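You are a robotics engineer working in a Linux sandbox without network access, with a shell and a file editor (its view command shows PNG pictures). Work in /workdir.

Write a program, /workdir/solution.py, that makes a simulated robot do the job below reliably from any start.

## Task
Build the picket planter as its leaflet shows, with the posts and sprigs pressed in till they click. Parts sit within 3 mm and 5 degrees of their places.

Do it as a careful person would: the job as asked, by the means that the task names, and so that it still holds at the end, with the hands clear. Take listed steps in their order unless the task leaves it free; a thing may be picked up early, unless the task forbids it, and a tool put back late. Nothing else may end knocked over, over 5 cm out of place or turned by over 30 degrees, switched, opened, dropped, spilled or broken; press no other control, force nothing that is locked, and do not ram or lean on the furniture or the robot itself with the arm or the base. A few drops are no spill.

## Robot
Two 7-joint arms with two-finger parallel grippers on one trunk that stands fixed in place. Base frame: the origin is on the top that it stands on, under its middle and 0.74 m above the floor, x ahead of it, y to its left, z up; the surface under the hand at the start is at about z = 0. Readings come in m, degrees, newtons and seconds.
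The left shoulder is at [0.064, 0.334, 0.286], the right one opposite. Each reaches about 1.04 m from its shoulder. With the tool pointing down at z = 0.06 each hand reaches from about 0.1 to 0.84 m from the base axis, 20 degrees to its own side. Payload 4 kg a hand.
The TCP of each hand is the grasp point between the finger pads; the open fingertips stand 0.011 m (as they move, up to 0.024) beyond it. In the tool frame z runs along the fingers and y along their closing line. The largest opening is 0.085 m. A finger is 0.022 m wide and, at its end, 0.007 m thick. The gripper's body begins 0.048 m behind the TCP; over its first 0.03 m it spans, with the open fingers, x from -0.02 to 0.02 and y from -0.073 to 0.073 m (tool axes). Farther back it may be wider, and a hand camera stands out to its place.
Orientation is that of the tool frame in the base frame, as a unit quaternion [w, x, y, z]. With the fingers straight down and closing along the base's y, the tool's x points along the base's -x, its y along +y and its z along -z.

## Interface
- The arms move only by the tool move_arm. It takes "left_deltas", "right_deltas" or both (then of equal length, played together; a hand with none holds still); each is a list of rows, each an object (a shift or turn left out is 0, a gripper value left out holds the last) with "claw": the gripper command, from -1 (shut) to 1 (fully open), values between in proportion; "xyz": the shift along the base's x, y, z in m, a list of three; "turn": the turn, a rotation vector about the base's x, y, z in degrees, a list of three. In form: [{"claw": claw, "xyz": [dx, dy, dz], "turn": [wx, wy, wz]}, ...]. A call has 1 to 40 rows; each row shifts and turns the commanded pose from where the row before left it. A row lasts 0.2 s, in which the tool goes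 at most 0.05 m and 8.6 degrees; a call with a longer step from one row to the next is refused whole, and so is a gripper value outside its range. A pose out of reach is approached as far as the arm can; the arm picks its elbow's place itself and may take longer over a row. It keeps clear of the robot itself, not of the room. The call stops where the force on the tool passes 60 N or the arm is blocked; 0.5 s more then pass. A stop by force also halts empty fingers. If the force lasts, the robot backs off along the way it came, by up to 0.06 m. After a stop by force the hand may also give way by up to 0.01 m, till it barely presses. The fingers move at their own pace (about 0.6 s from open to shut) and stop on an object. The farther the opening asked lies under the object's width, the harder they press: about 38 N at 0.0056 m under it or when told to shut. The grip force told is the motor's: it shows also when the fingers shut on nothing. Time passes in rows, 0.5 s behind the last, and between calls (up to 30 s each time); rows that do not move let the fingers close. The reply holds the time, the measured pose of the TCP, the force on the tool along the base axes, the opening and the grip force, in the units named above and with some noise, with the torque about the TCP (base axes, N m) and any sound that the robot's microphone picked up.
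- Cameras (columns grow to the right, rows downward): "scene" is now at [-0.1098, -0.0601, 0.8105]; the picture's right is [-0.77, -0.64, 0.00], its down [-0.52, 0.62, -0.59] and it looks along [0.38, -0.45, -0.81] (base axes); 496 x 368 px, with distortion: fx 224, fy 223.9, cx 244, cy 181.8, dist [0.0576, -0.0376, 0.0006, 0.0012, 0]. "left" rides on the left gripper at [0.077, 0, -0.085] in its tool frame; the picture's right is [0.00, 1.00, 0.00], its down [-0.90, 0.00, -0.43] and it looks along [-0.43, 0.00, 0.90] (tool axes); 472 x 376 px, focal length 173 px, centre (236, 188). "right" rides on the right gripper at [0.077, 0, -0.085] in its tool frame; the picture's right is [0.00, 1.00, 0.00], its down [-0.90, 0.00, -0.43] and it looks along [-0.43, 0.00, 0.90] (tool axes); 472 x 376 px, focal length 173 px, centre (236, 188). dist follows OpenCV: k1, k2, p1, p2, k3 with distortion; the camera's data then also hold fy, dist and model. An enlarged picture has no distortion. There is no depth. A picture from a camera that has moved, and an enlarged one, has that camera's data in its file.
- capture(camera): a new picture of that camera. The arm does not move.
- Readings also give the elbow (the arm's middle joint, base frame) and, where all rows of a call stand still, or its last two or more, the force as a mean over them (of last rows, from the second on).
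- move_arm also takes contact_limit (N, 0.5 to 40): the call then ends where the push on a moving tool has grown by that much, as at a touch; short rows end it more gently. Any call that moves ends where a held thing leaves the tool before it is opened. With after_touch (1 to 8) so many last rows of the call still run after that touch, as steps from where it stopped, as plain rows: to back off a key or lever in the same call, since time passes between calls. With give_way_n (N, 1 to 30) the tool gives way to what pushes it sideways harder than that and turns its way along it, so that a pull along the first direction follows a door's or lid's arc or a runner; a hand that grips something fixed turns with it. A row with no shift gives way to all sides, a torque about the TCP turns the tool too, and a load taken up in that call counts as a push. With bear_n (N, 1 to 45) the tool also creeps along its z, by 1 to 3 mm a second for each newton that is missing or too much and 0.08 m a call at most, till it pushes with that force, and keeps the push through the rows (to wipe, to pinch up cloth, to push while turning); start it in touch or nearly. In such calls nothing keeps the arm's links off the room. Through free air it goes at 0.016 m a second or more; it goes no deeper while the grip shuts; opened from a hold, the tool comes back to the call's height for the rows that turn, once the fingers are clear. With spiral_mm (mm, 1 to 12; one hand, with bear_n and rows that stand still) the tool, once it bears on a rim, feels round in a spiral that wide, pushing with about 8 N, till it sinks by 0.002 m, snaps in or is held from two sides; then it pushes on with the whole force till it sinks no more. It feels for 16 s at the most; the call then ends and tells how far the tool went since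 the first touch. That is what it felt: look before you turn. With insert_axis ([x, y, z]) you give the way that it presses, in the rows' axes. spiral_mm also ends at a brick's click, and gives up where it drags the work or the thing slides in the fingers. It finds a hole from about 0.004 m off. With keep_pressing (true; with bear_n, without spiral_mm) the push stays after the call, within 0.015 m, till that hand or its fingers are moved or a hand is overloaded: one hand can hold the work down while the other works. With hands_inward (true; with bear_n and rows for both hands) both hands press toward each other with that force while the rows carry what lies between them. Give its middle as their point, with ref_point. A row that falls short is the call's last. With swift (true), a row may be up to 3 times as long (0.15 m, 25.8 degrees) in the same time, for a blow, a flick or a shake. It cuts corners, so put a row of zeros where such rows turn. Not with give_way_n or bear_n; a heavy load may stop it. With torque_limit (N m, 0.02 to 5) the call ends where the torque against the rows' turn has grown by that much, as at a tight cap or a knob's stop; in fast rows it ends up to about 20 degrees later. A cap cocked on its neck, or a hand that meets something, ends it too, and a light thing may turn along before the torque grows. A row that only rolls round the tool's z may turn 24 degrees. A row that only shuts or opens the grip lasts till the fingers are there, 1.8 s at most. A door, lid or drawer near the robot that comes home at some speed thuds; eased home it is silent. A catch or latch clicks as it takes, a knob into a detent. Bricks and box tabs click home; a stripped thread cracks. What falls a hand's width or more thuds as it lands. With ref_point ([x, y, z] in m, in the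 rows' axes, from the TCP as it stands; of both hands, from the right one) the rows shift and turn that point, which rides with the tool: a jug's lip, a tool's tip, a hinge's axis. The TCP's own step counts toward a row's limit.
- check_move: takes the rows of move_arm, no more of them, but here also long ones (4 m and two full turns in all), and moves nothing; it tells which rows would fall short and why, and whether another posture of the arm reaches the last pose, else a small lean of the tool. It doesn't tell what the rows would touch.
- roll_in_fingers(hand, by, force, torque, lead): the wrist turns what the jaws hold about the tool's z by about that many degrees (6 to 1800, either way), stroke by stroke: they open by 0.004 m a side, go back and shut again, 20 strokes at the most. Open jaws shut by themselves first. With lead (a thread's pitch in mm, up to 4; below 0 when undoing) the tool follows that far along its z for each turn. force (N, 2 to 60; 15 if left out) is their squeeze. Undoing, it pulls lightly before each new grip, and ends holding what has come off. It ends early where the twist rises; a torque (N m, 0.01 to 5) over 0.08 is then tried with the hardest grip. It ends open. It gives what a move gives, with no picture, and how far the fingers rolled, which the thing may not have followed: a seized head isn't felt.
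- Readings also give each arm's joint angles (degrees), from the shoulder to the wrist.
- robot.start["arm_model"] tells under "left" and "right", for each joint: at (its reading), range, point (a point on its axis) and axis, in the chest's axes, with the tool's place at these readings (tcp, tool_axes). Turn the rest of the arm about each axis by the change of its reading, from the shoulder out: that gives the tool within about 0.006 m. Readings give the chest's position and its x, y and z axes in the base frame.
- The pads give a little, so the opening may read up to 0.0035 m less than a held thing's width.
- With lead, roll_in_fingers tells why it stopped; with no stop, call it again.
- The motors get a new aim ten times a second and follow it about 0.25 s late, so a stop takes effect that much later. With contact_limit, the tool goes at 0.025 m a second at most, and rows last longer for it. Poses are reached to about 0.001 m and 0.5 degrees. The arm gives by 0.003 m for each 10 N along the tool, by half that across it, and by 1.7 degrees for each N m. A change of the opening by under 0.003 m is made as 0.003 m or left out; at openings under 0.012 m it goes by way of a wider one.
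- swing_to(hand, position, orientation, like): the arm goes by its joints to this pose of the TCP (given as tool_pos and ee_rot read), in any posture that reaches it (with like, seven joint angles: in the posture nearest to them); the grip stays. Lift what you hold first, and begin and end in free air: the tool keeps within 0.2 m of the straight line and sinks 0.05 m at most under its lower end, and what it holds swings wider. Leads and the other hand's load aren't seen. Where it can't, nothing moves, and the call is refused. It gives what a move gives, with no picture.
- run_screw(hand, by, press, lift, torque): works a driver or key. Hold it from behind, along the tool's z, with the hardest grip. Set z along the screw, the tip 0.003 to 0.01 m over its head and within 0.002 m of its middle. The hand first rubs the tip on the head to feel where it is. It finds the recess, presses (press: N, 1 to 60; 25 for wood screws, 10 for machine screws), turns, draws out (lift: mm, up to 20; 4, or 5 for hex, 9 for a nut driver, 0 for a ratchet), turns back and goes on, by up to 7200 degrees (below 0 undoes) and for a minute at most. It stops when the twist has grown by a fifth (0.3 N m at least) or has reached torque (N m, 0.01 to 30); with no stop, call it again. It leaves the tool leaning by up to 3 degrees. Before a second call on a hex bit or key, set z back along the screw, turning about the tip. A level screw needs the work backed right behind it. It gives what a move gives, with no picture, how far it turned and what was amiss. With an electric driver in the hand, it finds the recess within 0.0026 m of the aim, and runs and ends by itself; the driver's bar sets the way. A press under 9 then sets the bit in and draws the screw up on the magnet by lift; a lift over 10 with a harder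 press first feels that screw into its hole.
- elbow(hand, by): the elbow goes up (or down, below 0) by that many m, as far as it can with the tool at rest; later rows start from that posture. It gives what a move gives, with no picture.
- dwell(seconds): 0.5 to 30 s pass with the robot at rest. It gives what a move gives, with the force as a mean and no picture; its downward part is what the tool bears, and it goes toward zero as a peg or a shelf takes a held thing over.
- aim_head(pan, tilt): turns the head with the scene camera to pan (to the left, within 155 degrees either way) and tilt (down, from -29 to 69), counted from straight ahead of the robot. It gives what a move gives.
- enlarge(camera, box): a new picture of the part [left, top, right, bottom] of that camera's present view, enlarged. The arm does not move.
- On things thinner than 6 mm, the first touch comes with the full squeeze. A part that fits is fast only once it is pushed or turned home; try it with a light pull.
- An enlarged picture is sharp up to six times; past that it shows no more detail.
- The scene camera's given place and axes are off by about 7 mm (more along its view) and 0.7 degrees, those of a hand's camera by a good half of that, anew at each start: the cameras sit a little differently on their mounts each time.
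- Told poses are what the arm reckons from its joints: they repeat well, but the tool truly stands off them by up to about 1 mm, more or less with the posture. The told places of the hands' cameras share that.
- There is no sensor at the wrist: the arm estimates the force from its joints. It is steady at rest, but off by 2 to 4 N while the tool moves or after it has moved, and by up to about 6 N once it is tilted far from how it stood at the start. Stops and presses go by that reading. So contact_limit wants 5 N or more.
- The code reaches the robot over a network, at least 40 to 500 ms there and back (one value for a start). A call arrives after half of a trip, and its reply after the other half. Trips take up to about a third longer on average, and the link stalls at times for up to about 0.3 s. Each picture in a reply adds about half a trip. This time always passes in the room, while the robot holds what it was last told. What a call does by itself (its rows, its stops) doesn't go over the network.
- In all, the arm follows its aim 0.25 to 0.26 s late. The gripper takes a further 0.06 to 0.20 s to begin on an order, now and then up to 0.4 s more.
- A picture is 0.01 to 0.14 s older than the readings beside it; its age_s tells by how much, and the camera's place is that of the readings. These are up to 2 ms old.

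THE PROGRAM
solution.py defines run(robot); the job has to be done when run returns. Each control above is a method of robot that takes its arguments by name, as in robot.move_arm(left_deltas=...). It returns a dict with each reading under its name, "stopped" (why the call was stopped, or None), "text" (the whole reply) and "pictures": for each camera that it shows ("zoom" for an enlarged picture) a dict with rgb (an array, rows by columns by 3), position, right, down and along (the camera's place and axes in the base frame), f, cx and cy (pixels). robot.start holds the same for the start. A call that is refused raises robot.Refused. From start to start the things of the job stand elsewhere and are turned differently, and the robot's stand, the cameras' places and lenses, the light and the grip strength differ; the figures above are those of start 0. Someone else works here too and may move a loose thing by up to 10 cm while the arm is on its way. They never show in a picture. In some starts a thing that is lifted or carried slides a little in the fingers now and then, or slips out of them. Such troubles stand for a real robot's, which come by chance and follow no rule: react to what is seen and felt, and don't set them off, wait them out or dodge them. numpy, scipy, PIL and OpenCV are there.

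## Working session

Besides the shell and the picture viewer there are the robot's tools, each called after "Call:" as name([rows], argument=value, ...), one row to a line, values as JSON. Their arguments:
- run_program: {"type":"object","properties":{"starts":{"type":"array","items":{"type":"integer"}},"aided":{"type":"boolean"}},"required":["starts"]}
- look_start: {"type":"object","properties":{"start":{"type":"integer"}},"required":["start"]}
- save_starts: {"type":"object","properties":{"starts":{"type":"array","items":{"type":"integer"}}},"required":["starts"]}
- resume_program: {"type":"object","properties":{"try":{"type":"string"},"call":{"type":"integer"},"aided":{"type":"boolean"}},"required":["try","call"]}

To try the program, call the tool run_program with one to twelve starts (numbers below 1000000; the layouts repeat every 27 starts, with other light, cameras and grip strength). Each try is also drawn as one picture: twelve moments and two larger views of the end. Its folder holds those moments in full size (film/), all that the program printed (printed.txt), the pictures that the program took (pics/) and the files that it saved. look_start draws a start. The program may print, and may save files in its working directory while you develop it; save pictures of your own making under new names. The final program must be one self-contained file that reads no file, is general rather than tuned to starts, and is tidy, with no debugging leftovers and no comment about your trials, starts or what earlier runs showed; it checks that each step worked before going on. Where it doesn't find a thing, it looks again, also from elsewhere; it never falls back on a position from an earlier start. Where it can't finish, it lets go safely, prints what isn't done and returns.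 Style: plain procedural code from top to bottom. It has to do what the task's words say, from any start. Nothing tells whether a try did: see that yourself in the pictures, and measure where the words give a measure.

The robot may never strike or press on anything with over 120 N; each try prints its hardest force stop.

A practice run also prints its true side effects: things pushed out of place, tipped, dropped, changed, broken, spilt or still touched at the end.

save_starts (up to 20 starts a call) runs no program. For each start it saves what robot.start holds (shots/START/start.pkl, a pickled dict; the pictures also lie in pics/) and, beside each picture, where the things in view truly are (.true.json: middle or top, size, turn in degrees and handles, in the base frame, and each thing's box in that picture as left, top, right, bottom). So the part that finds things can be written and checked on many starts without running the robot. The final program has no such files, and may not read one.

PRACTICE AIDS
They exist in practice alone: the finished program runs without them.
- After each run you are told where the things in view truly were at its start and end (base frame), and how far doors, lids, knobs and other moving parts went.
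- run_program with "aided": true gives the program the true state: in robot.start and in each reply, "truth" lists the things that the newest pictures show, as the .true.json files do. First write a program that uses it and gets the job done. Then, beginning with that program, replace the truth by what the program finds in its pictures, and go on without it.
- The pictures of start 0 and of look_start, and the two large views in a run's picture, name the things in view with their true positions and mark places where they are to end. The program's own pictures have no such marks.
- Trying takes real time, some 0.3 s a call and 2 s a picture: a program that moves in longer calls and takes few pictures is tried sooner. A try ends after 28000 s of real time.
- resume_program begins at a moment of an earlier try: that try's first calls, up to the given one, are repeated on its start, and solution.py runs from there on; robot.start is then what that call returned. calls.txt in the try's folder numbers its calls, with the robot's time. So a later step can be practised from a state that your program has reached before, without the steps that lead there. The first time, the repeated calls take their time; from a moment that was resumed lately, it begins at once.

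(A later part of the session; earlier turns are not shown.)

View /workdir/v/a.png

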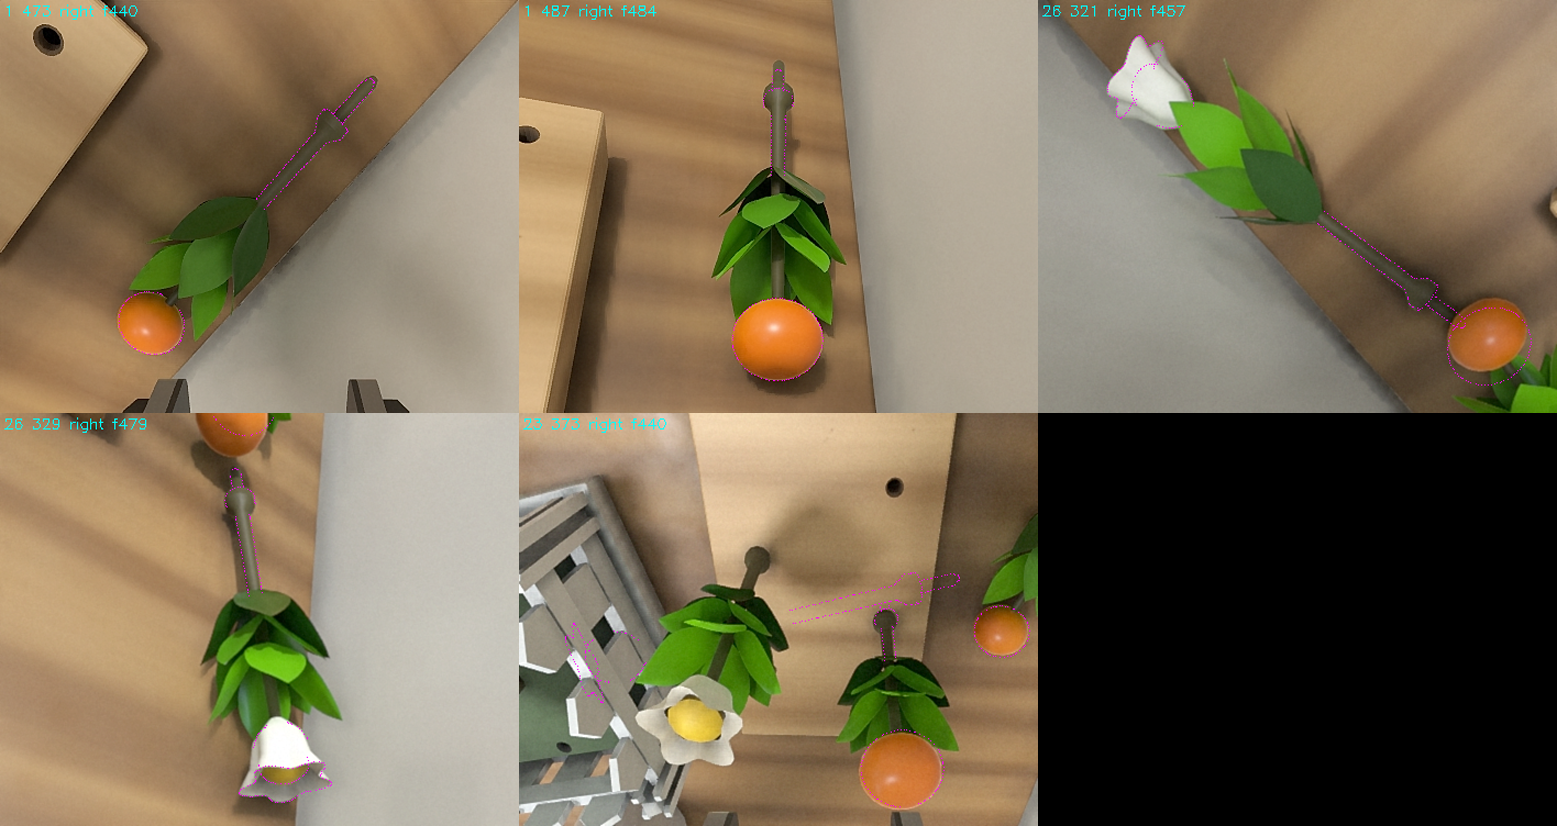

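```bash
cd /workdir && wc -l parts/*.py && cat parts/00_head.py parts/10_kin.py parts/20_clear.py
```

```text
    78 parts/00_head.py
    88 parts/10_kin.py
   216 parts/20_clear.py
   165 parts/30_move.py
   172 parts/40_cam.py
    86 parts/42_colour.py
   207 parts/44_fit.py
   159 parts/46_shapes.py
    71 parts/50_room.py
   263 parts/52_find.py
   128 parts/54_survey.py
   317 parts/60_plan.py
    62 parts/70_hold.py
   127 parts/72_take.py
   131 parts/74_set.py
    88 parts/80_main.py
  2358 total
"""Builds the picket planter: four posts, four fence panels, then seven sprigs."""
import itertools

import cv2
import numpy as np
from scipy import ndimage
from scipy.optimize import least_squares
from scipy.spatial import ConvexHull
from scipy.spatial.distance import cdist
from scipy.spatial.transform import Rotation

HANDS = ("left", "right")
OTHER = {"left": "right", "right": "left"}
X, Y, Z = np.eye(3)
DOWN = np.diag([-1.0, 1.0, -1.0])


class Trouble(Exception):
    """A step did not work; the message says what was seen or felt."""


# ---------------------------------------------------------------- poses (4 x 4 matrices)

def unit(v):
    v = np.asarray(v, float)
    return v / np.maximum(np.linalg.norm(v, axis=-1, keepdims=True), 1e-12)


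def pose(place=(0, 0, 0), rot=np.eye(3)):
    out = np.eye(4)
    out[:3, :3], out[:3, 3] = rot, place
    return out


def turn(axis, degrees):
    return Rotation.from_rotvec(np.multiply(axis, degrees), degrees=True).as_matrix()


def turned(axis, degrees):
    return pose(rot=turn(axis, degrees))


def inverse(frame):
    return np.linalg.inv(frame)


def carry(frame, points):
    return np.asarray(points, float) @ frame[:3, :3].T + frame[:3, 3]


def shifted(frame, by):
    return pose(frame[:3, 3] + by, frame[:3, :3])


def nudged(frame, step):
    """The frame, shifted (m) and turned (rad) about its own axes."""
    return frame @ pose(step[:3], Rotation.from_rotvec(step[3:]).as_matrix())


def rotation_between(rot_from, rot_to):
    return Rotation.from_matrix(rot_to @ rot_from.T).as_rotvec(degrees=True)


def axes_along(z, x_hint):
    z = unit(z)
    if np.linalg.norm(np.cross(z, x_hint)) < 1e-3:
        x_hint = np.roll(x_hint, 1)
    y = unit(np.cross(z, x_hint))
    return np.column_stack([np.cross(y, z), y, z])


def heading(vector):
    return np.degrees(np.arctan2(vector[1], vector[0]))


def angle_between(a, b):
    return np.degrees(np.arccos(np.clip(unit(a) @ unit(b), -1, 1)))


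# ---------------------------------------------------------------- arm kinematics

def read_arm(model, chest):
    """The arm's model, brought to the posture with all joints at zero. The upper arm is not to lean far back."""
    arm = {"points": np.array(model["point"]) + chest, "axes": unit(model["axis"]),
           "tool": pose(np.array(model["tcp"]) + chest, Rotation.from_matrix(np.array(model["tool_axes"]).T).as_matrix()),
           "low": np.array(model["range"])[:, 0], "high": np.array(model["range"])[:, 1]}
    tool, points, axes = forward(arm, -np.array([model["at"]]))
    arm.update(tool=tool[0], points=points[0], axes=axes[0])
    arm["low"][1] = -55
    return arm


def forward(arm, joints):
    """Tool poses, joint points and joint axes for rows of joint angles."""
    angles = np.radians(joints)
    count = len(angles)
    rot, shift = np.tile(np.eye(3), (count, 1, 1)), np.zeros((count, 3))
    points, axes = np.empty((count, 7, 3)), np.empty((count, 7, 3))
    sine, versine = np.sin(angles), 1 - np.cos(angles)
    for j, (point, (x, y, z)) in enumerate(zip(arm["points"], arm["axes"])):
        points[:, j], axes[:, j] = rot @ point + shift, rot @ arm["axes"][j]
        cross = np.array([[0, -z, y], [z, 0, -x], [-y, x, 0]])
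        rot = rot @ (np.eye(3) + sine[:, j, None, None] * cross + versine[:, j, None, None] * (cross @ cross))
        shift = points[:, j] - rot @ point
    tool = np.tile(np.eye(4), (count, 1, 1))
    tool[:, :3, :3], tool[:, :3, 3] = rot @ arm["tool"][:3, :3], rot @ arm["tool"][:3, 3] + shift
    return tool, points, axes


def settle(arm, joints, targets, rounds=4):
    """The nearest joint angles that give the target poses, and which rows got there."""
    joints = np.array(joints, float)
    for k in range(rounds + 1):
        tool, points, axes = forward(arm, joints)
        twist = 0.5 * np.cross(tool[:, :3, :3], targets[..., :3, :3], axisa=-2, axisb=-2).sum(-2)
        error = np.hstack([targets[..., :3, 3] - tool[:, :3, 3], 0.3 * twist])
        if k == rounds:
            return joints, np.linalg.norm(error, axis=1) < 4e-4
        slopes = np.concatenate([np.cross(axes, tool[:, None, :3, 3] - points), 0.3 * axes], axis=2)
        weights = np.linalg.solve(slopes.transpose(0, 2, 1) @ slopes + 1e-5 * np.eye(6), error[..., None])
        joints += np.clip(np.degrees(slopes @ weights)[..., 0], -15, 15)


def spin_matrices(axis, angles):
    return Rotation.from_rotvec(np.outer(angles, axis)).as_matrix()


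def postures(arm, target, swivels=24):
    """Joint angles that reach a pose: the elbow all round its circle, with both shoulder and wrist flips."""
    points = arm["points"]
    shoulder = np.array([points[0, 0], points[0, 1], points[1, 2]])
    upper, fore = points[3, 2] - points[1, 2], points[5, 2] - points[3, 2]
    span = target[:3, 3] - (arm["tool"][2, 3] - points[5, 2]) * target[:3, 2] - shoulder
    length = np.linalg.norm(span)
    if not upper - fore + 0.1 < length < upper + fore - 0.001:
        return np.empty((0, 7))
    along = (upper ** 2 - fore ** 2 + length ** 2) / (2 * length)
    frame = axes_along(span, Z)
    around = np.arange(swivels) * 2 * np.pi / swivels
    ring = np.sqrt(upper ** 2 - along ** 2) * np.column_stack([np.cos(around), np.sin(around)])
    elbow = np.column_stack([ring, np.full(swivels, along)]) @ frame.T
    q1, q2 = np.arctan2(elbow[:, 1], elbow[:, 0]), np.arccos(np.clip(elbow[:, 2] / upper, -1, 1))
    rot = spin_matrices(Z, q1) @ spin_matrices(Y, q2)
    forearm = np.einsum("nji,nj->ni", rot, span - elbow)
    q3, q4 = np.arctan2(forearm[:, 1], forearm[:, 0]), np.arccos(np.clip(forearm[:, 2] / fore, -1, 1))
    rot = rot @ spin_matrices(Z, q3) @ spin_matrices(Y, q4)
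    wrist = rot.transpose(0, 2, 1) @ target[:3, :3] @ arm["tool"][:3, :3].T
    q5, q6 = np.arctan2(wrist[:, 1, 2], wrist[:, 0, 2]), np.arccos(np.clip(wrist[:, 2, 2], -1, 1))
    q7 = np.arctan2(wrist[:, 2, 1], -wrist[:, 2, 0])
    joints = np.degrees(np.column_stack([q1, q2, q3, q4, q5, q6, q7]))
    joints = np.vstack([joints, joints * [1, 1, 1, 1, 1, -1, 1] + [0, 0, 0, 0, 180, 0, 180]])
    joints = np.vstack([joints, joints * [1, -1, 1, 1, 1, 1, 1] + [180, 0, 180, 0, 0, 0, 0]])
    joints = (joints * np.sign(arm["axes"].sum(1)) + 180) % 360 - 180
    joints = joints[joint_room(arm, joints) > 0]
    joints, reached = settle(arm, joints, target)
    return joints[reached & (joint_room(arm, joints) > 0)]


def joint_room(arm, joints):
    """Degrees left to the nearest joint limit."""
    return np.minimum(joints - arm["low"], arm["high"] - joints).min(-1)


def elbow_heights(arm, joints):
    return forward(arm, joints)[1][:, 3, 2]


# ---------------------------------------------------------------- keeping clear
# A solid is (frame, half sizes, radius): a box with rounded edges. The robot is a set of balls (x, y, z, radius).

ELBOW_RADIUS = 0.085
LINK_BALLS = [(1, 3, share, 0.06) for share in (0.22, 0.38, 0.54, 0.7, 0.85)] + [(3, 5, 0, ELBOW_RADIUS)] \
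    + [(3, 5, share, 0.054) for share in (0.2, 0.4, 0.6, 0.8)] + [(3, 5, 1, 0.062)]
UPPER_ARM = 5
WRIST_BALLS = np.array([[0, 0, -0.255, 0.052], [0, 0, -0.21, 0.044], [0, 0, -0.17, 0.043], [0, 0, -0.135, 0.043],
                        [0, 0, -0.1, 0.043], [0.055, 0.025, -0.153, 0.028], [0.055, -0.025, -0.153, 0.028],
                        [0.077, 0, -0.098, 0.024], [-0.04, 0, -0.103, 0.032]])
JOINT_LEVERS = np.array([0.7, 0.8, 0.45, 0.6, 0.3, 0.4, 0.1])
FULL_OPENING = 0.085


def box(frame, half, radius=0.0):
    return frame, np.array(half, float), radius


def slab(low, high):
    return box(pose(np.add(low, high) / 2), np.subtract(high, low) / 2)


def rod(start, end, radius):
    span = np.subtract(end, start)
    return box(pose(np.add(start, end) / 2, axes_along(span + 1e-9, X)), (0, 0, np.linalg.norm(span) / 2), radius)


def placed_solids(frame, solids):
    return [(frame @ own, half, radius) for own, half, radius in solids]


def gaps(balls, solids, horizon=0.05):
    """Distance from each ball to the nearest solid, up to the horizon; below zero where they overlap."""
    flat = balls.reshape(-1, 4)
    nearest = np.full(len(flat), horizon)
    if len(solids) and len(flat):
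        frames, halves, radii = (np.array(values) for values in zip(*solids))
        reach = np.linalg.norm(halves, axis=1) + radii + horizon
        i, k = np.nonzero(cdist(flat[:, :3], frames[:, :3, 3]) < reach + flat[:, 3:])
        beyond = np.abs(np.einsum("ni,nij->nj", flat[i, :3] - frames[k, :3, 3], frames[k, :3, :3])) - halves[k]
        outside = np.maximum(beyond, 0)
        inside = np.minimum(np.maximum(np.maximum(beyond[:, 0], beyond[:, 1]), beyond[:, 2]), 0)
        np.minimum.at(nearest, i, np.sqrt(np.einsum("ni,ni->n", outside, outside)) + inside - radii[k] - flat[i, 3])
    return nearest.reshape(balls.shape[:-1])


def ball_row(start, end, radius, count):
    return np.column_stack([np.linspace(start, end, count), np.full(count, radius)])


def fingertip(opening):
    """How far the fingertips stand beyond the TCP."""
    return 0.0245 - 0.0135 * (opening / FULL_OPENING) ** 2.3


def finger_balls(opening):
    """The fingers and their linkage, in the tool frame."""
    half, tip = opening / 2, fingertip(opening)
    balls = [(x, half + 0.0035, tip - 0.0035, 0.0036) for x in (-0.0076, 0, 0.0076)]
    balls += [(x, half + 0.0065, tip - z, 0.0068) for x in (-0.0046, 0.0046) for z in (0.012, 0.02, 0.028, 0.036)]
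    pivot, palm = np.array([half + 0.008, tip - 0.043]), np.array([0.013, -0.075])
    balls += [(x, *(pivot + share * (palm - pivot)), 0.008) for x in (-0.011, 0, 0.011) for share in (0, 0.2, 0.4)]
    joint, knuckle = np.array([half + 0.026, tip - 0.051]), np.array([0.056 + 0.2 * half, -0.066 - 0.5 * half])
    balls += [(x, *(joint + share * (knuckle - joint)), 0.009) for x in (-0.006, 0.006) for share in (0, 0.33, 0.67, 1)]
    balls += [(0, 0.015, -0.068, 0.023)]
    return np.vstack([balls, np.multiply(balls, [1, -1, 1, 1])])


def hand_balls(width):
    return np.vstack([WRIST_BALLS, finger_balls(width)])


def rough_finger_balls(opening):
    half = opening / 2
    return np.array([(0, side * y, z, r) for side in (-1, 1) for y, z, r in
                     ((half + 0.004, 0.006, 0.02), (half + 0.016, -0.025, 0.026), (0.042, -0.065, 0.032))])


def place_balls(frames, balls):
    """Balls given in a frame, for one frame or a stack of them."""
    places = balls[:, :3] @ np.swapaxes(frames[..., :3, :3], -1, -2) + frames[..., None, :3, 3]
    return np.concatenate([places, np.broadcast_to(balls[:, 3:], places.shape[:-1] + (1,))], -1)


def arm_balls(arm, joints, tool_balls):
    tool, points, _ = forward(arm, joints)
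    links = np.stack([np.column_stack([points[:, a] + share * (points[:, b] - points[:, a]), np.full(len(tool), r)])
                      for a, b, share, r in LINK_BALLS], 1)
    return np.concatenate([links, place_balls(tool, np.vstack([WRIST_BALLS, tool_balls]))], 1)


def column(arm):
    x, y, z = arm["points"][0, 0], arm["points"][0, 1], arm["points"][1, 2]
    return [rod((x, y, 0), (x, y, z - 0.07), 0.05), rod((x, y, z - 0.03), (x, y, z), 0.068)]


def arm_gaps(arm, joints, tool_balls, solids):
    """For each posture, the arm's least distance to the solids and to itself."""
    balls = arm_balls(arm, joints, tool_balls)
    upper, hand = balls[:, :UPPER_ARM - 1], balls[:, len(LINK_BALLS):]
    own = np.linalg.norm(upper[:, :, None, :3] - hand[:, None, :, :3], axis=-1) - upper[:, :, None, 3] - hand[:, None, :, 3]
    return np.min([gaps(balls, solids).min(1), gaps(balls[:, UPPER_ARM:], column(arm)).min(1), own.min((1, 2))], 0)


def arm_solids(arm, joints, tool_balls):
    """An arm at rest, as an obstacle."""
    balls = arm_balls(arm, np.array([joints]), tool_balls)[0]
    links = [rod(balls[0, :3], balls[UPPER_ARM, :3], 0.06), rod(balls[UPPER_ARM, :3], balls[len(LINK_BALLS) - 1, :3], 0.054)]
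    rest = np.vstack([balls[UPPER_ARM], balls[len(LINK_BALLS) - 1:]])
    return column(arm) + links + [box(pose(b[:3]), (0, 0, 0), b[3]) for b in rest]


def joint_line(start, end, spacing=0.025):
    count = int(np.radians(np.abs(end - start)) @ JOINT_LEVERS / spacing) + 2
    return np.linspace(start, end, count)


def find_way(arm, start, goal, tool_balls, solids, rng, wanted):
    """Postures that lead from start to goal in clear, straight joint moves; None if no way is found."""
    ends = np.array([start, goal])
    end_gaps = np.minimum(arm_gaps(arm, ends, tool_balls, solids) - 0.003, wanted)
    lowest_elbow = min(0.5, elbow_heights(arm, ends).min() - 0.03)

    def passable(joints):
        away = np.radians(np.abs(joints[:, None] - ends)) @ JOINT_LEVERS
        least = np.minimum(end_gaps + 0.06 * away, wanted).min(1)
        return (arm_gaps(arm, joints, tool_balls, solids) >= least) & (elbow_heights(arm, joints) > lowest_elbow)

    def free(a, b):
        line = joint_line(a, b)
        return passable(line[2::5]).all() and passable(line).all() if len(line) > 12 else passable(line).all()

    def reach_out(tree, target):
        nodes = np.array([node for node, _ in tree])
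        near = int(np.argmin(np.abs(nodes - target) @ JOINT_LEVERS))
        line = joint_line(nodes[near], target)[:70]
        blocked = np.flatnonzero(~passable(line))
        last = len(line) - 1 if len(blocked) == 0 else blocked[0] - 2
        if last < 1:
            return False
        tree.append((line[last], near))
        return np.allclose(line[last], target)

    def branch(tree):
        way, index = [], len(tree) - 1
        while index is not None:
            way.append(tree[index][0])
            index = tree[index][1]
        return way

    if free(start, goal):
        return [goal]
    trees = [[(start, None)], [(goal, None)]]
    for attempt in range(700):
        grown, other = trees[attempt % 2], trees[1 - attempt % 2]
        spread = 12 + 0.15 * attempt
        target = start + rng.uniform(0, 1, 7) * (goal - start) + rng.normal(0, spread, 7)
        size = len(grown)
        reach_out(grown, np.clip(target, arm["low"] + 8, arm["high"] - 8))
        if len(grown) == size:
            continue
        while True:
            size = len(other)
            if reach_out(other, grown[-1][0]):
                return shorten(branch(trees[0])[::-1] + branch(trees[1])[1:], free, rng)[1:]
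            if len(other) == size:
                break
    return None


def shorten(way, free, rng):
    for _ in range(12):
        if len(way) > 2:
            k = int(rng.integers(1, len(way) - 1))
            middle = (way[k - 1] + way[k + 1]) / 2
            if free(way[k - 1], way[k + 1]):
                del way[k]
            elif free(way[k - 1], (way[k] + middle) / 2) and free((way[k] + middle) / 2, way[k + 1]):
                way[k] = (way[k] + middle) / 2
    return way


def roomy_posture(arm, near, spread, tool_balls, solids, rng):
    """A posture with much room round it, about `spread` degrees from the given one."""
    joints = np.clip(near + rng.normal(0, spread, (40, 7)), arm["low"] + 12, arm["high"] - 12)
    return joints[(arm_gaps(arm, joints, tool_balls, solids) + 0.05 * elbow_heights(arm, joints)).argmax()]


def tool_line(start, end, spacing=0.02, degrees=5):
    """Tool poses on the straight way from start to end, without the start."""
    shift, spin = end[:3, 3] - start[:3, 3], rotation_between(start[:3, :3], end[:3, :3])
    count = max(1, int(np.ceil(np.linalg.norm(shift) / spacing)), int(np.ceil(np.linalg.norm(spin) / degrees)))
    return [pose(start[:3, 3] + shift * k / count, turn(spin, k / count) @ start[:3, :3]) for k in range(1, count + 1)]


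def rate_postures(arm, poses, solids, tool_balls=np.empty((0, 4))):
    """Postures at the first pose from which the tool can go straight through the others, best first.

    Gives the postures and their merits: 1 where there is ample room to joint limits and obstacles all the way."""
    joints = postures(arm, poses[0])
    first, merit = joints, np.ones(len(joints))
    for target in [poses[0]] + [p for a, b in zip(poses, poses[1:]) for p in tool_line(a, b, 0.045, 12)]:
        if len(joints) == 0:
            break
        before = joints
        joints, reached = settle(arm, joints, target, 3)
        bent = np.minimum((joints[:, 3] - 10) / 15, (arm["high"][3] - joints[:, 3] - 1) / 6)
        limits = np.minimum(joints - arm["low"], arm["high"] - joints)[:, [0, 1, 2, 4, 5, 6]].min(1)
        merit = np.min([merit, bent, (limits - 3) / 12, arm_gaps(arm, joints, tool_balls, solids) / 0.03], 0)
        keep = reached & (merit > 0) & (np.abs(joints - before).max(1) < 30)
        first, joints, merit = first[keep], joints[keep], merit[keep]
    merit = merit - 0.6 * (0.71 - elbow_heights(arm, first))
    order = np.argsort(-merit)
    return first[order], merit[order]
```

```bash
cd /workdir && cat parts/30_move.py parts/40_cam.py
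```

```text
# ---------------------------------------------------------------- moving

def command(job, control, **arguments):
    """Calls one of the robot's controls and keeps its readings."""
    reply = getattr(job["robot"], control)(**arguments)
    job["readings"].update({key: value for key, value in reply.items() if key.startswith(HANDS)})
    job["clicked"] |= "snap" in str(reply.get("heard"))
    if "left the tool" in str(reply.get("stopped")) and holding_hand(job):
        command(job, "dwell", seconds=1.5)
        raise Trouble("the part has left the fingers")
    return reply


def tool_pose(job, hand):
    w, x, y, z = job["readings"][hand + "_ee_rot"]
    return pose(job["readings"][hand + "_tool_pos"], Rotation.from_quat([x, y, z, w]).as_matrix())


def joint_angles(job, hand):
    return np.array(job["readings"][hand + "_joint angles"], float)


def opening(job, hand):
    return job["readings"][hand + "_opening"]


def force(job, hand):
    return np.array(job["readings"][hand + "_contact_force"])


def carried_balls(job, hand):
    """The fingers and what they hold, roughly, in the tool frame."""
    balls = rough_finger_balls(opening(job, hand))
    held = job["held"][hand]
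    return balls if held is None else np.vstack([balls, place_balls(held["grip"], MODELS[held["kind"]]["balls"])])


def other_arm(job, hand):
    other = OTHER[hand]
    return arm_solids(job["arms"][other], joint_angles(job, other), carried_balls(job, other))


def columns(job):
    return [solid for arm in job["arms"].values() for solid in column(arm)]


def crowds_other_arm(job, hand, tools, width, least=0.015):
    """Whether the hand, at these poses, is so near the other arm's shoulder that the robot won't swing that arm."""
    return gaps(place_balls(tools, hand_balls(width)), column(job["arms"][OTHER[hand]])).min(-1) < least


def variety(job, count):
    """Chance costs that grow with each trouble, so that a step that failed is tried in another way."""
    return job["rng"].uniform(0, min(0.35 * job["troubles"], 1.2), count)


def swing_once(job, hand, joints):
    target = forward(job["arms"][hand], joints[None])[0][0]
    x, y, z, w = Rotation.from_matrix(target[:3, :3]).as_quat().tolist()
    reply = command(job, "swing_to", hand=hand, position=target[:3, 3].tolist(), orientation=[w, x, y, z], like=joints.tolist())
    job["aim"][hand] = tool_pose(job, hand) if reply["stopped"] else target
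    if reply["stopped"]:
        raise Trouble(f"the {hand} arm was stopped on its way: {reply['stopped']}")


def is_plain_swing(arm, start, end):
    """Whether the robot takes this joint move as it is: the tool keeps near its line, and nothing sinks much on the way."""
    tools, points, _ = forward(arm, np.linspace(start, end, 11))
    places, heights = tools[:, :3, 3], points[:, [3, 5], 2]
    first, last = places[0, 2], places[-1, 2]
    stray = np.linalg.norm(places - np.linspace(places[0], places[-1], 11), axis=1).max()
    sink = np.minimum(heights[0] - max(first - last, 0), last + 0.15) - heights
    return stray < 0.12 and places[:, 2].min() > min(first, last) - 0.03 and sink.max() < 0.04


def swing_straight(job, hand, goal):
    """A straight joint move, in as many pieces as the robot needs; tells whether the arm kept to it."""
    arm, line = job["arms"][hand], np.linspace(joint_angles(job, hand), goal, 25)[1:]
    longest = len(line)
    while len(line):
        start = joint_angles(job, hand)
        count = next((k for k in range(min(longest, len(line)), 1, -1) if is_plain_swing(arm, start, line[k - 1])), 1)
        try:
            swing_once(job, hand, line[count - 1])
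        except job["robot"].Refused:
            if count == 1 or np.abs(line[count - 1] - start).max() < 10:
                return False
            longest = count // 2
            continue
        if np.abs(joint_angles(job, hand) - line[count - 1]).max() > 20:
            return False
        line = line[count:]
    return True


def swing(job, hand, goals):
    """Takes the arm, on a clear way, to the first of these postures that it can get to."""
    crowding = [side for side in HANDS if crowds_other_arm(job, side, tool_pose(job, side), opening(job, side))]
    if crowding == [OTHER[hand]]:
        park(job, OTHER[hand])
    arm, solids = job["arms"][hand], obstacles(job) + other_arm(job, hand)
    wall_room = arm["points"][3, 1] - ELBOW_RADIUS - (job["edge"] - WALL_GAP)
    for detour, margin in ((0, 0.025), (0, 0.015), (15, 0.02), (30, 0.015), (45, 0.01)):
        for goal in goals:
            start, balls = joint_angles(job, hand), carried_balls(job, hand)
            stops = [start, goal]
            if detour:
                stops.insert(1, roomy_posture(arm, (start + goal) / 2, detour, balls, solids, job["rng"]))
            ways = [find_way(arm, a, b, balls, solids, job["rng"], min(margin, wall_room - 0.005)) for a, b in zip(stops, stops[1:])]
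            if None not in ways and all(swing_straight(job, hand, corner) for corner in itertools.chain(*ways)):
                return
    raise Trouble(f"the {hand} arm found no clear way")


def ranked_postures(job, hand, poses, solids=None):
    """Postures for going through the poses, the best and nearest first."""
    if solids is None:
        solids = obstacles(job) + other_arm(job, hand)
    joints, merit = rate_postures(job["arms"][hand], poses, solids)
    order = np.argsort(np.abs(joints - joint_angles(job, hand)).sum(1) / 1500 - merit)
    return joints[order], merit[order]


def go_to(job, hand, poses, solids=None):
    """Swings to the first pose, in a posture that suits the poses after it."""
    joints, _ = ranked_postures(job, hand, poses, solids)
    swing(job, hand, joints[:5])


def glide(job, hand, target, step=0.03, **options):
    """Moves the tool straight to a pose. job["aim"] follows the pose that the arm is told to hold."""
    start = job["aim"][hand]
    shift, spin = target[:3, 3] - start[:3, 3], rotation_between(start[:3, :3], target[:3, :3])
    count = min(40, len(tool_line(start, target, step, 6)))
    reply = command(job, "move_arm", **{hand + "_deltas": [{"xyz": (shift / count).tolist(), "turn": (spin / count).tolist()}] * count}, **options)
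    tool = tool_pose(job, hand)
    if reply["stopped"]:
        share = np.clip((tool[:3, 3] - start[:3, 3]) @ shift / max(shift @ shift, 1e-9), 0, 1)
        target = pose(start[:3, 3] + share * shift, turn(spin, share) @ start[:3, :3])
    short_by = np.linalg.norm(tool[:3, 3] - target[:3, 3]) - 0.0004 * np.linalg.norm(force(job, hand))
    job["aim"][hand] = tool if short_by > 0.004 else target
    return reply


def travel(job, hand, target, step=0.03, **options):
    """Glides through free air, and checks that the tool got there."""
    reply = glide(job, hand, target, step, **options)
    if reply["stopped"] or job["aim"][hand] is not target:
        raise Trouble(f"the {hand} hand did not get through: {reply['stopped'] or 'out of reach'}")


def creep(job, hand, target):
    """A short move, reckoned from where the tool is measured to be; it makes up for the joints' friction."""
    job["aim"][hand] = tool_pose(job, hand)
    travel(job, hand, target)


def claw_for(width):
    return float(np.clip(2 * width / FULL_OPENING - 1, -1, 1))


def set_fingers(job, hand, width):
    return command(job, "move_arm", **{hand + "_deltas": [{"claw": claw_for(width)}]})


# ---------------------------------------------------------------- cameras
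# A view is a picture with its camera: "frame" (x right, y down, z along; in the base frame), f, cx, cy and rgb.

PICTURE = np.array([472, 376])
HAND_F = 172.7
CAMERA_MOUNT = pose((0.077, 0, -0.085), turn(Y, -25.5) @ np.column_stack([Y, -X, Z]))


def camera_frame(job, hand, tool):
    return tool @ CAMERA_MOUNT @ job["mount_error"][hand]


def make_view(job, camera, picture):
    rot = Rotation.from_matrix(np.column_stack([picture["right"], picture["down"], picture["along"]])).as_matrix()
    told = pose(picture["position"], rot)
    rgb, f, cx, cy = picture["rgb"], picture["f"], picture["cx"], picture["cy"]
    if "dist" in picture:
        lens, plain = (np.array([[f, 0, cx], [0, fy, cy], [0, 0, 1]]) for fy in (picture["fy"], f))
        rgb = cv2.undistort(rgb, lens, np.array(picture["dist"]), None, plain)
    view = {"camera": camera, "told": told, "frame": told @ job["mount_error"][camera], "rgb": rgb, "f": f, "cx": cx, "cy": cy}
    view["free_range"] = free_range(view, robot_balls(job))
    return view


def robot_balls(job):
    """The whole robot, for what it hides."""
    balls = [ball_row((0, 0, 0.06), (-0.14, 0, 0.78), 0.026, 30), ball_row((-0.06, 0, 0.035), (0.065, 0, 0.035), 0.04, 6)]
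    for hand, arm in job["arms"].items():
        foot = arm["points"][0] * [1, 1, 0]
        balls += [ball_row(foot, foot + arm["points"][1, 2] * Z, 0.05, 12),
                  arm_balls(arm, joint_angles(job, hand)[None], finger_balls(opening(job, hand)) + [0, 0, 0, 0.001])[0]]
    return np.vstack(balls)


def free_range(view, balls):
    """For every fourth pixel, how far the camera sees before one of the balls is in the way."""
    height, width = view["rgb"].shape[:2]
    rays = sight(view, np.dstack(np.meshgrid(np.arange(0, width, 4), np.arange(0, height, 4))) + 1.5)
    centres = balls[:, :3] - view["frame"][:3, 3]
    along = rays @ centres.T
    chord = balls[:, 3] ** 2 - (centres ** 2).sum(1) + along ** 2
    entry = along - np.sqrt(np.maximum(chord, 0))
    return np.where((chord > 0) & (entry > 0.012), entry, 9).min(-1).astype(np.float32)


def project(view, points):
    local = (np.asarray(points) - view["frame"][:3, 3]) @ view["frame"][:3, :3]
    return view["f"] * local[..., :2] / np.maximum(local[..., 2:], 1e-3) + [view["cx"], view["cy"]]


def sight(view, pixels):
    """Unit directions from the camera through the pixels."""
    flat = (np.asarray(pixels, float) - [view["cx"], view["cy"]]) / view["f"]
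    return unit(np.concatenate([flat, np.ones(flat.shape[:-1] + (1,))], -1) @ view["frame"][:3, :3].T)


def in_picture(view, pixels, border=3):
    height, width = view["rgb"].shape[:2]
    return (np.abs(pixels[..., 0] - width / 2) < width / 2 - border - 1) & (np.abs(pixels[..., 1] - height / 2) < height / 2 - border - 1)


def lookup(view, points):
    """The rows and columns of the points in a view, and which of them are in the picture and not behind the robot."""
    pixels = project(view, points)
    inside = in_picture(view, pixels, 1)
    columns, rows = np.moveaxis(np.where(inside[..., None], pixels + 0.5, 0).astype(int), -1, 0)
    away = points - view["frame"][:3, 3]
    return rows, columns, inside & (np.einsum("...i,...i", away, away) < view["free_range"][rows // 4, columns // 4] ** 2)


def at_height(view, pixels, height):
    rays, eye = sight(view, pixels), view["frame"][:3, 3]
    return eye + rays * ((height - eye[2]) / np.minimum(rays[..., 2], -1e-3))[..., None]


def enlarged(job, camera, low, high):
    bounds = [int(v) for v in (*np.floor(low), *np.ceil(high))]
    return make_view(job, camera, command(job, "enlarge", camera=camera, box=bounds)["pictures"]["zoom"])


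def close_up(job, hand, points, border=0.012):
    """An enlarged picture from a hand's camera that holds these points."""
    wide = {"frame": camera_frame(job, hand, tool_pose(job, hand)), "f": HAND_F, "cx": PICTURE[0] / 2, "cy": PICTURE[1] / 2}
    pixels = np.clip(project(wide, points), 0, PICTURE)
    pad = HAND_F * border / np.linalg.norm(np.mean(points, 0) - wide["frame"][:3, 3])
    size = PICTURE * np.clip(((np.ptp(pixels, axis=0) + 2 * pad) / PICTURE).max(), 1 / 6, 0.99)
    low = np.clip((pixels.min(0) + pixels.max(0) - size) / 2, 0, PICTURE - size)
    return enlarged(job, hand, low, low + size)


def sample(image, pixels, outside=0):
    """Values of an image at (sub)pixel places."""
    flat = np.clip(np.asarray(pixels, np.float32).reshape(-1, 2), -9, 9999)
    grid = np.zeros((len(flat) // 1000 + 1, 1000, 2), np.float32)
    grid.reshape(-1, 2)[:len(flat)] = flat
    values = cv2.remap(image, grid, None, cv2.INTER_LINEAR, borderValue=(outside,) * 4)
    return values.reshape(-1, *image.shape[2:])[:len(flat)].reshape(*np.shape(pixels)[:-1], *image.shape[2:])


def tints(rgb, blur=0.8):
    """Red over green, green over blue (both as logarithms) and brightness."""
    red, green, blue = np.moveaxis(np.log(cv2.GaussianBlur(rgb.astype(np.float32), (0, 0), blur) + 6), -1, 0)
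    return red - green, green - blue, (red + green + blue) / 3


def aiming_tool(job, hand, eye, target, top, row=-16):
    """The tool pose that puts the hand's camera at eye, with the target that many degrees from the picture's middle."""
    camera = pose(eye, axes_along(target - eye, top) @ np.column_stack([Y, -X, Z]) @ turn(X, row))
    return camera @ inverse(camera_frame(job, hand, np.eye(4)))


def in_plain_sight(eye, points, solids):
    """Whether no solid lies between the eye and each of the points."""
    points = np.atleast_2d(points)
    path = eye + np.linspace(0.12, 0.93, 22)[:, None, None] * (points - eye)
    return gaps(np.concatenate([path, np.zeros(path.shape[:-1] + (1,))], -1), solids, 0.001).min(0) > 0


def outlooks(job, hand, points, distance, unlike=(), slant=0, toward=(), avoid=(), screens=()):
    """Postures from which the hand's camera sees the points, best first.

    The view is wanted at about `slant` degrees from the vertical, or else from one of the directions `toward`,
    well apart from the views in `unlike`, past the solids in `screens`, and with the arm clear of those in `avoid`."""
    arm, target = job["arms"][hand], np.mean(points, 0)
    blinds = other_arm(job, hand) + column(arm) + POLE + list(screens)
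    solids = obstacles(job) + other_arm(job, hand) + list(avoid)
    own_balls = np.vstack([WRIST_BALLS, carried_balls(job, hand)])
    choices = []
    for tilt, around in [(0, 0)] + [(t, a + t) for t in (13, 26, 39, 52, 65) for a in range(0, 360, 45 if t < 20 else 30)]:
        way = turn(Z, around) @ turn(Y, tilt) @ Z
        if any(angle_between(way, view["frame"][:3, 3] - target) < 22 for view in unlike):
            continue
        amiss = min((angle_between(way, wish) for wish in toward), default=abs(tilt - slant))
        if amiss > 50:
            continue
        for stretch in (1, 1.25, 1.6):
            eye = target + stretch * distance * way
            hidden = 1 - in_plain_sight(eye, points, blinds).mean()
            for top in range(0, 360, 45):
                choices.append((amiss / 45 + 0.8 * (stretch - 1) + 4 * hidden, eye, turn(Z, top) @ X))
    tools = np.array([aiming_tool(job, hand, eye, target, top) for _, eye, top in choices])
    costs = np.array([cost for cost, _, _ in choices]) + 2 * variety(job, len(choices))
    now = tool_pose(job, hand)
    costs += np.degrees(Rotation.from_matrix(tools[:, :3, :3] @ now[:3, :3].T).magnitude()) / 600
    for view in unlike:
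        if view["camera"] == hand:
            costs += 0.5 * np.maximum(0, tools[:, :3, 1] @ view["frame"][:3, 0]) ** 2
    clear = gaps(place_balls(tools, own_balls), solids + column(arm)).min(1) > 0.02
    found = []
    for k in np.flatnonzero(clear)[np.argsort(costs[clear])]:
        if len(found) >= 4 and costs[k] - 0.9 > sorted(cost for cost, _ in found)[0] or len(found) >= 25:
            break
        joints, merit = ranked_postures(job, hand, [tools[k]], solids)
        for q, worth in zip(joints[:2], merit):
            links = arm_solids(arm, q, np.empty((0, 4)))[2:4]
            hidden = 1 - in_plain_sight(choices[k][1], points, links).mean()
            found.append((costs[k] - worth + 4 * hidden + np.abs(q - joint_angles(job, hand)).sum() / 1500, q))
    return sorted(found, key=lambda choice: choice[0])


def look_at(job, hand, points, distance, **wishes):
    """Brings a hand's camera to where it sees the points, and takes an enlarged picture of them."""
    swing(job, hand, [joints for _, joints in outlooks(job, hand, points, distance, **wishes)[:5]])
    return close_up(job, hand, points)


def patch(centre, radius, height=0.0):
    """Points that outline a round patch, for aiming a camera."""
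    ring = [np.add(centre, radius * turn(Z, a) @ X) for a in range(0, 360, 45)]
    return np.array(ring + [np.add(centre, height * Z), np.subtract(centre, height * Z)])
```

```bash
cd /workdir && cat parts/74_set.py parts/80_main.py
```

```text
# ---------------------------------------------------------------- setting parts in

ENTRY = {"post": POST_PEG, "panel": 0.084, **dict.fromkeys(SPRIG_LEAVES, SPRIG_PEG)}


def aim_points(job, hand, place):
    hole = carry(job["base"], PLACES[place][1][:3, 3] * [0.6, 0.6, 0] + 0.04 * Z)
    return np.vstack([extent(PLACES[place][0], held_frame(job, hand)), patch(hole, 0.07)])


def aim_part(job, hand, place):
    """Sees the held part together with the planter, with both hands' cameras; gives the tool pose at which the part is home."""
    kind, frame = PLACES[place]
    own, side = (close_up(job, camera, aim_points(job, hand, place)) for camera in (hand, OTHER[hand]))
    planter, hiders = planter_shape(job), placed_pieces(held_frame(job, hand), MODELS[kind]["shape"]["pieces"])
    base, share = fit_shape(planter, job["base"], [own, side], (5, 5, 1, 0.2, 0.2, 2), hiders=hiders, tries=500)
    if share < GOOD_FIT:
        raise Trouble("the planter is not where it was")
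    job["base"] = base = levelled(base)
    for view in (own, side):
        seen, _ = fit_shape(planter, base, [view], (2, 2, 2, 0.15, 0.15, 0.3), base @ pose(frame[:3, 3] + 0.04 * Z), hiders, 100)
        view.update(frame=base @ inverse(seen) @ view["frame"], hiders=placed_pieces(base, planter["pieces"]))
    measure_grip(job, hand, [own, side])
    return following(kind, held_frame(job, hand), base @ frame) @ tool_pose(job, hand)


def press(job, hand):
    """Pushes straight down, harder step by step, till the part clicks, slides in the fingers or the push is at its limit."""
    along = tool_pose(job, hand)[:3, 2]
    idle, height = force(job, hand)[2], tool_pose(job, hand)[2, 3]
    for _ in range(14):
        if job["clicked"] or force(job, hand)[2] - idle > 44 or tool_pose(job, hand)[2, 3] < height - 0.006:
            break
        if glide(job, hand, shifted(job["aim"][hand], -0.0008 * (Z + along * along[2])), 0.001)["stopped"]:
            break
    glide(job, hand, tool_pose(job, hand))


def hover(job, hand, place):
    """Brings the held part over its place, with the other hand looking on. Gives the tool pose at which it is home."""
    held = job["held"][hand]
    for _ in range(3):
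        option = place_option(job, hand, place, held["grasp"], obstacles(job), held["grip"])
        if option is None:
            break
        park(job, OTHER[hand])
        go_to(job, hand, option["way"])
        lowered = settle(job["arms"][hand], [joint_angles(job, hand)], option["tool"])[0][0]
        watch(job, hand, aim_points(job, hand, place), arm_solids(job["arms"][hand], lowered, carried_balls(job, hand)))
        home = aim_part(job, hand, place)
        if np.all(np.abs(pose_error(home, option["tool"])) < in_steps((9, 9, 9, 5, 5, 5))):
            return home
    raise Trouble(f"the {held['kind']} can't be set in as it is held")


def feel_for_hole(job, hand):
    """Lets a post that bears on the rim of its hole feel its way in."""
    command(job, "move_arm", **{hand + "_deltas": [{"xyz": [0, 0, 0]}] * 2}, bear_n=14, spiral_mm=3, insert_axis=[0, 0, -1])
    job["aim"][hand] = tool_pose(job, hand)


def lower_in(job, hand, place, home):
    """Lowers the part into its place; where it lands on a rim, lifts it, looks again and tries a little aside."""
    kind = PLACES[place][0]
    entry = ENTRY[kind] * Z
    travel(job, hand, shifted(home, max(hover_shift(job, place)[2], ENTRY[kind] + 0.015) * Z), 0.015)
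    for attempt in range(6):
        travel(job, hand, shifted(home, entry + 0.009 * Z), 0.005, contact_limit=8)
        home = aim_part(job, hand, place)
        aside = 0.0013 * (attempt > 1) * turn(Z, 90 * attempt) @ X
        for height in (0.0055, 0.002):
            creep(job, hand, shifted(home, aside + entry + height * Z))
        if kind == "panel":
            glide(job, hand, shifted(home, aside + 0.008 * Z), 0.003, contact_limit=9)
        if kind != "panel" or tool_pose(job, hand)[2, 3] < home[2, 3] + 0.01:
            glide(job, hand, shifted(home, aside - 0.004 * Z), 0.0015, contact_limit=8)
        if kind == "post" and tool_pose(job, hand)[2, 3] > home[2, 3] + 0.005:
            feel_for_hole(job, hand)
        if job["clicked"] or tool_pose(job, hand)[2, 3] < home[2, 3] + 0.005:
            return
        glide(job, hand, shifted(job["aim"][hand], (home[2, 3] + ENTRY[kind] + 0.013 - job["aim"][hand][2, 3]) * Z), 0.01)
    raise Trouble(f"the {kind} did not go in")


def press_from_above(job, place):
    """Presses a part home with the tips of the shut fingers."""
    option = press_option(job, place)
    if option is None:
        return
    hand = option["hand"]
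    park(job, OTHER[hand])
    set_fingers(job, hand, 0)
    go_to(job, hand, option["way"])
    glide(job, hand, option["way"][-1], 0.002, contact_limit=7)
    if PLACES[place][0] != "panel":
        press(job, hand)
    glide(job, hand, option["way"][0], 0.015)


def is_seated(job, place, proud=0.002):
    """Whether the hands' cameras see the part at its place, or no higher above it than `proud`."""
    kind, frame = PLACES[place]
    home, others = job["base"] @ frame, planter_shape(dict(job, built=[other for other in job["built"] if other != place]))
    views = [close_up(job, camera, extent(kind, home), 0.03) for camera in HANDS]
    seen, share = fit_shape(MODELS[kind]["shape"], home, views, (3, 3, 8, 1.5, 4, 1.5), hiders=placed_pieces(job["base"], others["pieces"]), tries=500)
    amiss = np.abs(extent(kind, seen) - extent(kind, home))
    return share > GOOD_FIT and amiss[:, 2].mean() < proud and amiss.max() < proud + 0.004


def set_in(job, hand, place):
    """Puts the held part into its place. A post or sprig is home once it has clicked, a panel once it is seen to be down."""
    kind = PLACES[place][0]
    home = hover(job, hand, place)
    job["clicked"] = False
    lower_in(job, hand, place, home)
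    if kind != "panel":
        press(job, hand)
        if not job["clicked"] and not is_seated(job, place, 0.007):
            glide(job, hand, shifted(job["aim"][hand], 0.06 * Z), 0.01)
            raise Trouble(f"the {kind} is not in its hole")
    job["built"].append(place)
    let_go(job, hand, 0.06)
    for _ in range(2):
        if is_seated(job, place) if kind == "panel" else job["clicked"]:
            return
        press_from_above(job, place)
    if not job["clicked"] and not is_seated(job, place):
        job["built"].remove(place)
        raise Trouble(f"the {kind} is not home")


# ---------------------------------------------------------------- the job

def open_places(job):
    """The places still to be filled in the leaflet's present step."""
    left = [place for place in range(len(PLACES)) if place not in job["built"]]
    return [place for place in left if PLACES[place][0] == PLACES[left[0]][0]]


def next_step(job):
    """Does one thing: picks a part up, passes it to the other hand, sets it in, or lays it down.

    Each trouble puts another place first, and counts against the present hold."""
    hand, places = holding_hand(job), np.roll(open_places(job), -job["troubles"]).tolist()
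    if hand is None:
        pick_up(job, choose_pick(job, places[0]))
        return
    held = job["held"][hand]
    for place in places if held["kind"] == PLACES[places[0]][0] and held["troubles"] < 4 else []:
        ends = [end for end in place_options(job, place) if end["hand"] != hand or end["grasp"] is not held["grasp"]]
        if held["grasp"]["final"] and (direct := place_option(job, hand, place, held["grasp"], obstacles(job), held["grip"])):
            ends.append(dict(direct, cost=direct["cost"] + 0.7 * held["troubles"]))
        route = best_route(held["kind"], [{"hand": hand, "grasp": held["grasp"], "cost": 0}], ends)
        if route:
            passes = route[2]
            pass_over(job, hand, passes[0]["grasp"]) if passes else set_in(job, hand, place)
            return
    lay_down(job, hand)


def draw_back(job, hand):
    """Gets a hand that is down among the things up into free air."""
    tool = job["aim"][hand] = tool_pose(job, hand)
    solids = obstacles(job) + other_arm(job, hand)
    if gaps(place_balls(tool, carried_balls(job, hand)), solids).min() < 0.005:
        glide(job, hand, shifted(tool, 0.1 * Z) if job["held"][hand] else backed(tool, 0.06), 0.005, contact_limit=15)


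def recover(job):
    """After trouble: sees what the hands hold, and where everything is now."""
    for hand in HANDS:
        if job["held"][hand] and has_lost(job, hand):
            job["held"][hand] = None
        draw_back(job, hand)
    survey_again(job)


def build(job):
    """Goes on step by step till the planter is built, or till too much has failed since the last part went in."""
    steps, shaken = 0, False
    while open_places(job) and job["troubles"] < 10 and steps < 40:
        count = len(job["built"])
        try:
            if shaken:
                recover(job)
            shaken = False
            next_step(job)
        except (Trouble, job["robot"].Refused) as trouble:
            print(f"Trouble: {trouble}.")
            job["troubles"], shaken = job["troubles"] + 1, True
            for held in filter(None, job["held"].values()):
                held["troubles"] += 1
        job["troubles"], steps = (0, 0) if len(job["built"]) > count else (job["troubles"], steps + 1)


def leave_off(job):
    """Lays down what a hand still holds, and takes both hands well away."""
    for hand in HANDS:
        try:
            draw_back(job, hand)
            if job["held"][hand] and not has_lost(job, hand):
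                lay_down(job, hand)
            park(job, hand)
        except (Trouble, job["robot"].Refused) as trouble:
            print(f"Trouble: {trouble}.")


def run(robot):
    job = new_job(robot)
    try:
        first_survey(job)
        build(job)
    except (Trouble, robot.Refused) as trouble:
        print(f"Trouble: {trouble}.")
    leave_off(job)
    left = [kind for place, (kind, _) in enumerate(PLACES) if place not in job["built"]]
    print("Not done, still to be set in: " + ", ".join(left) if left else "The planter is built.")
```

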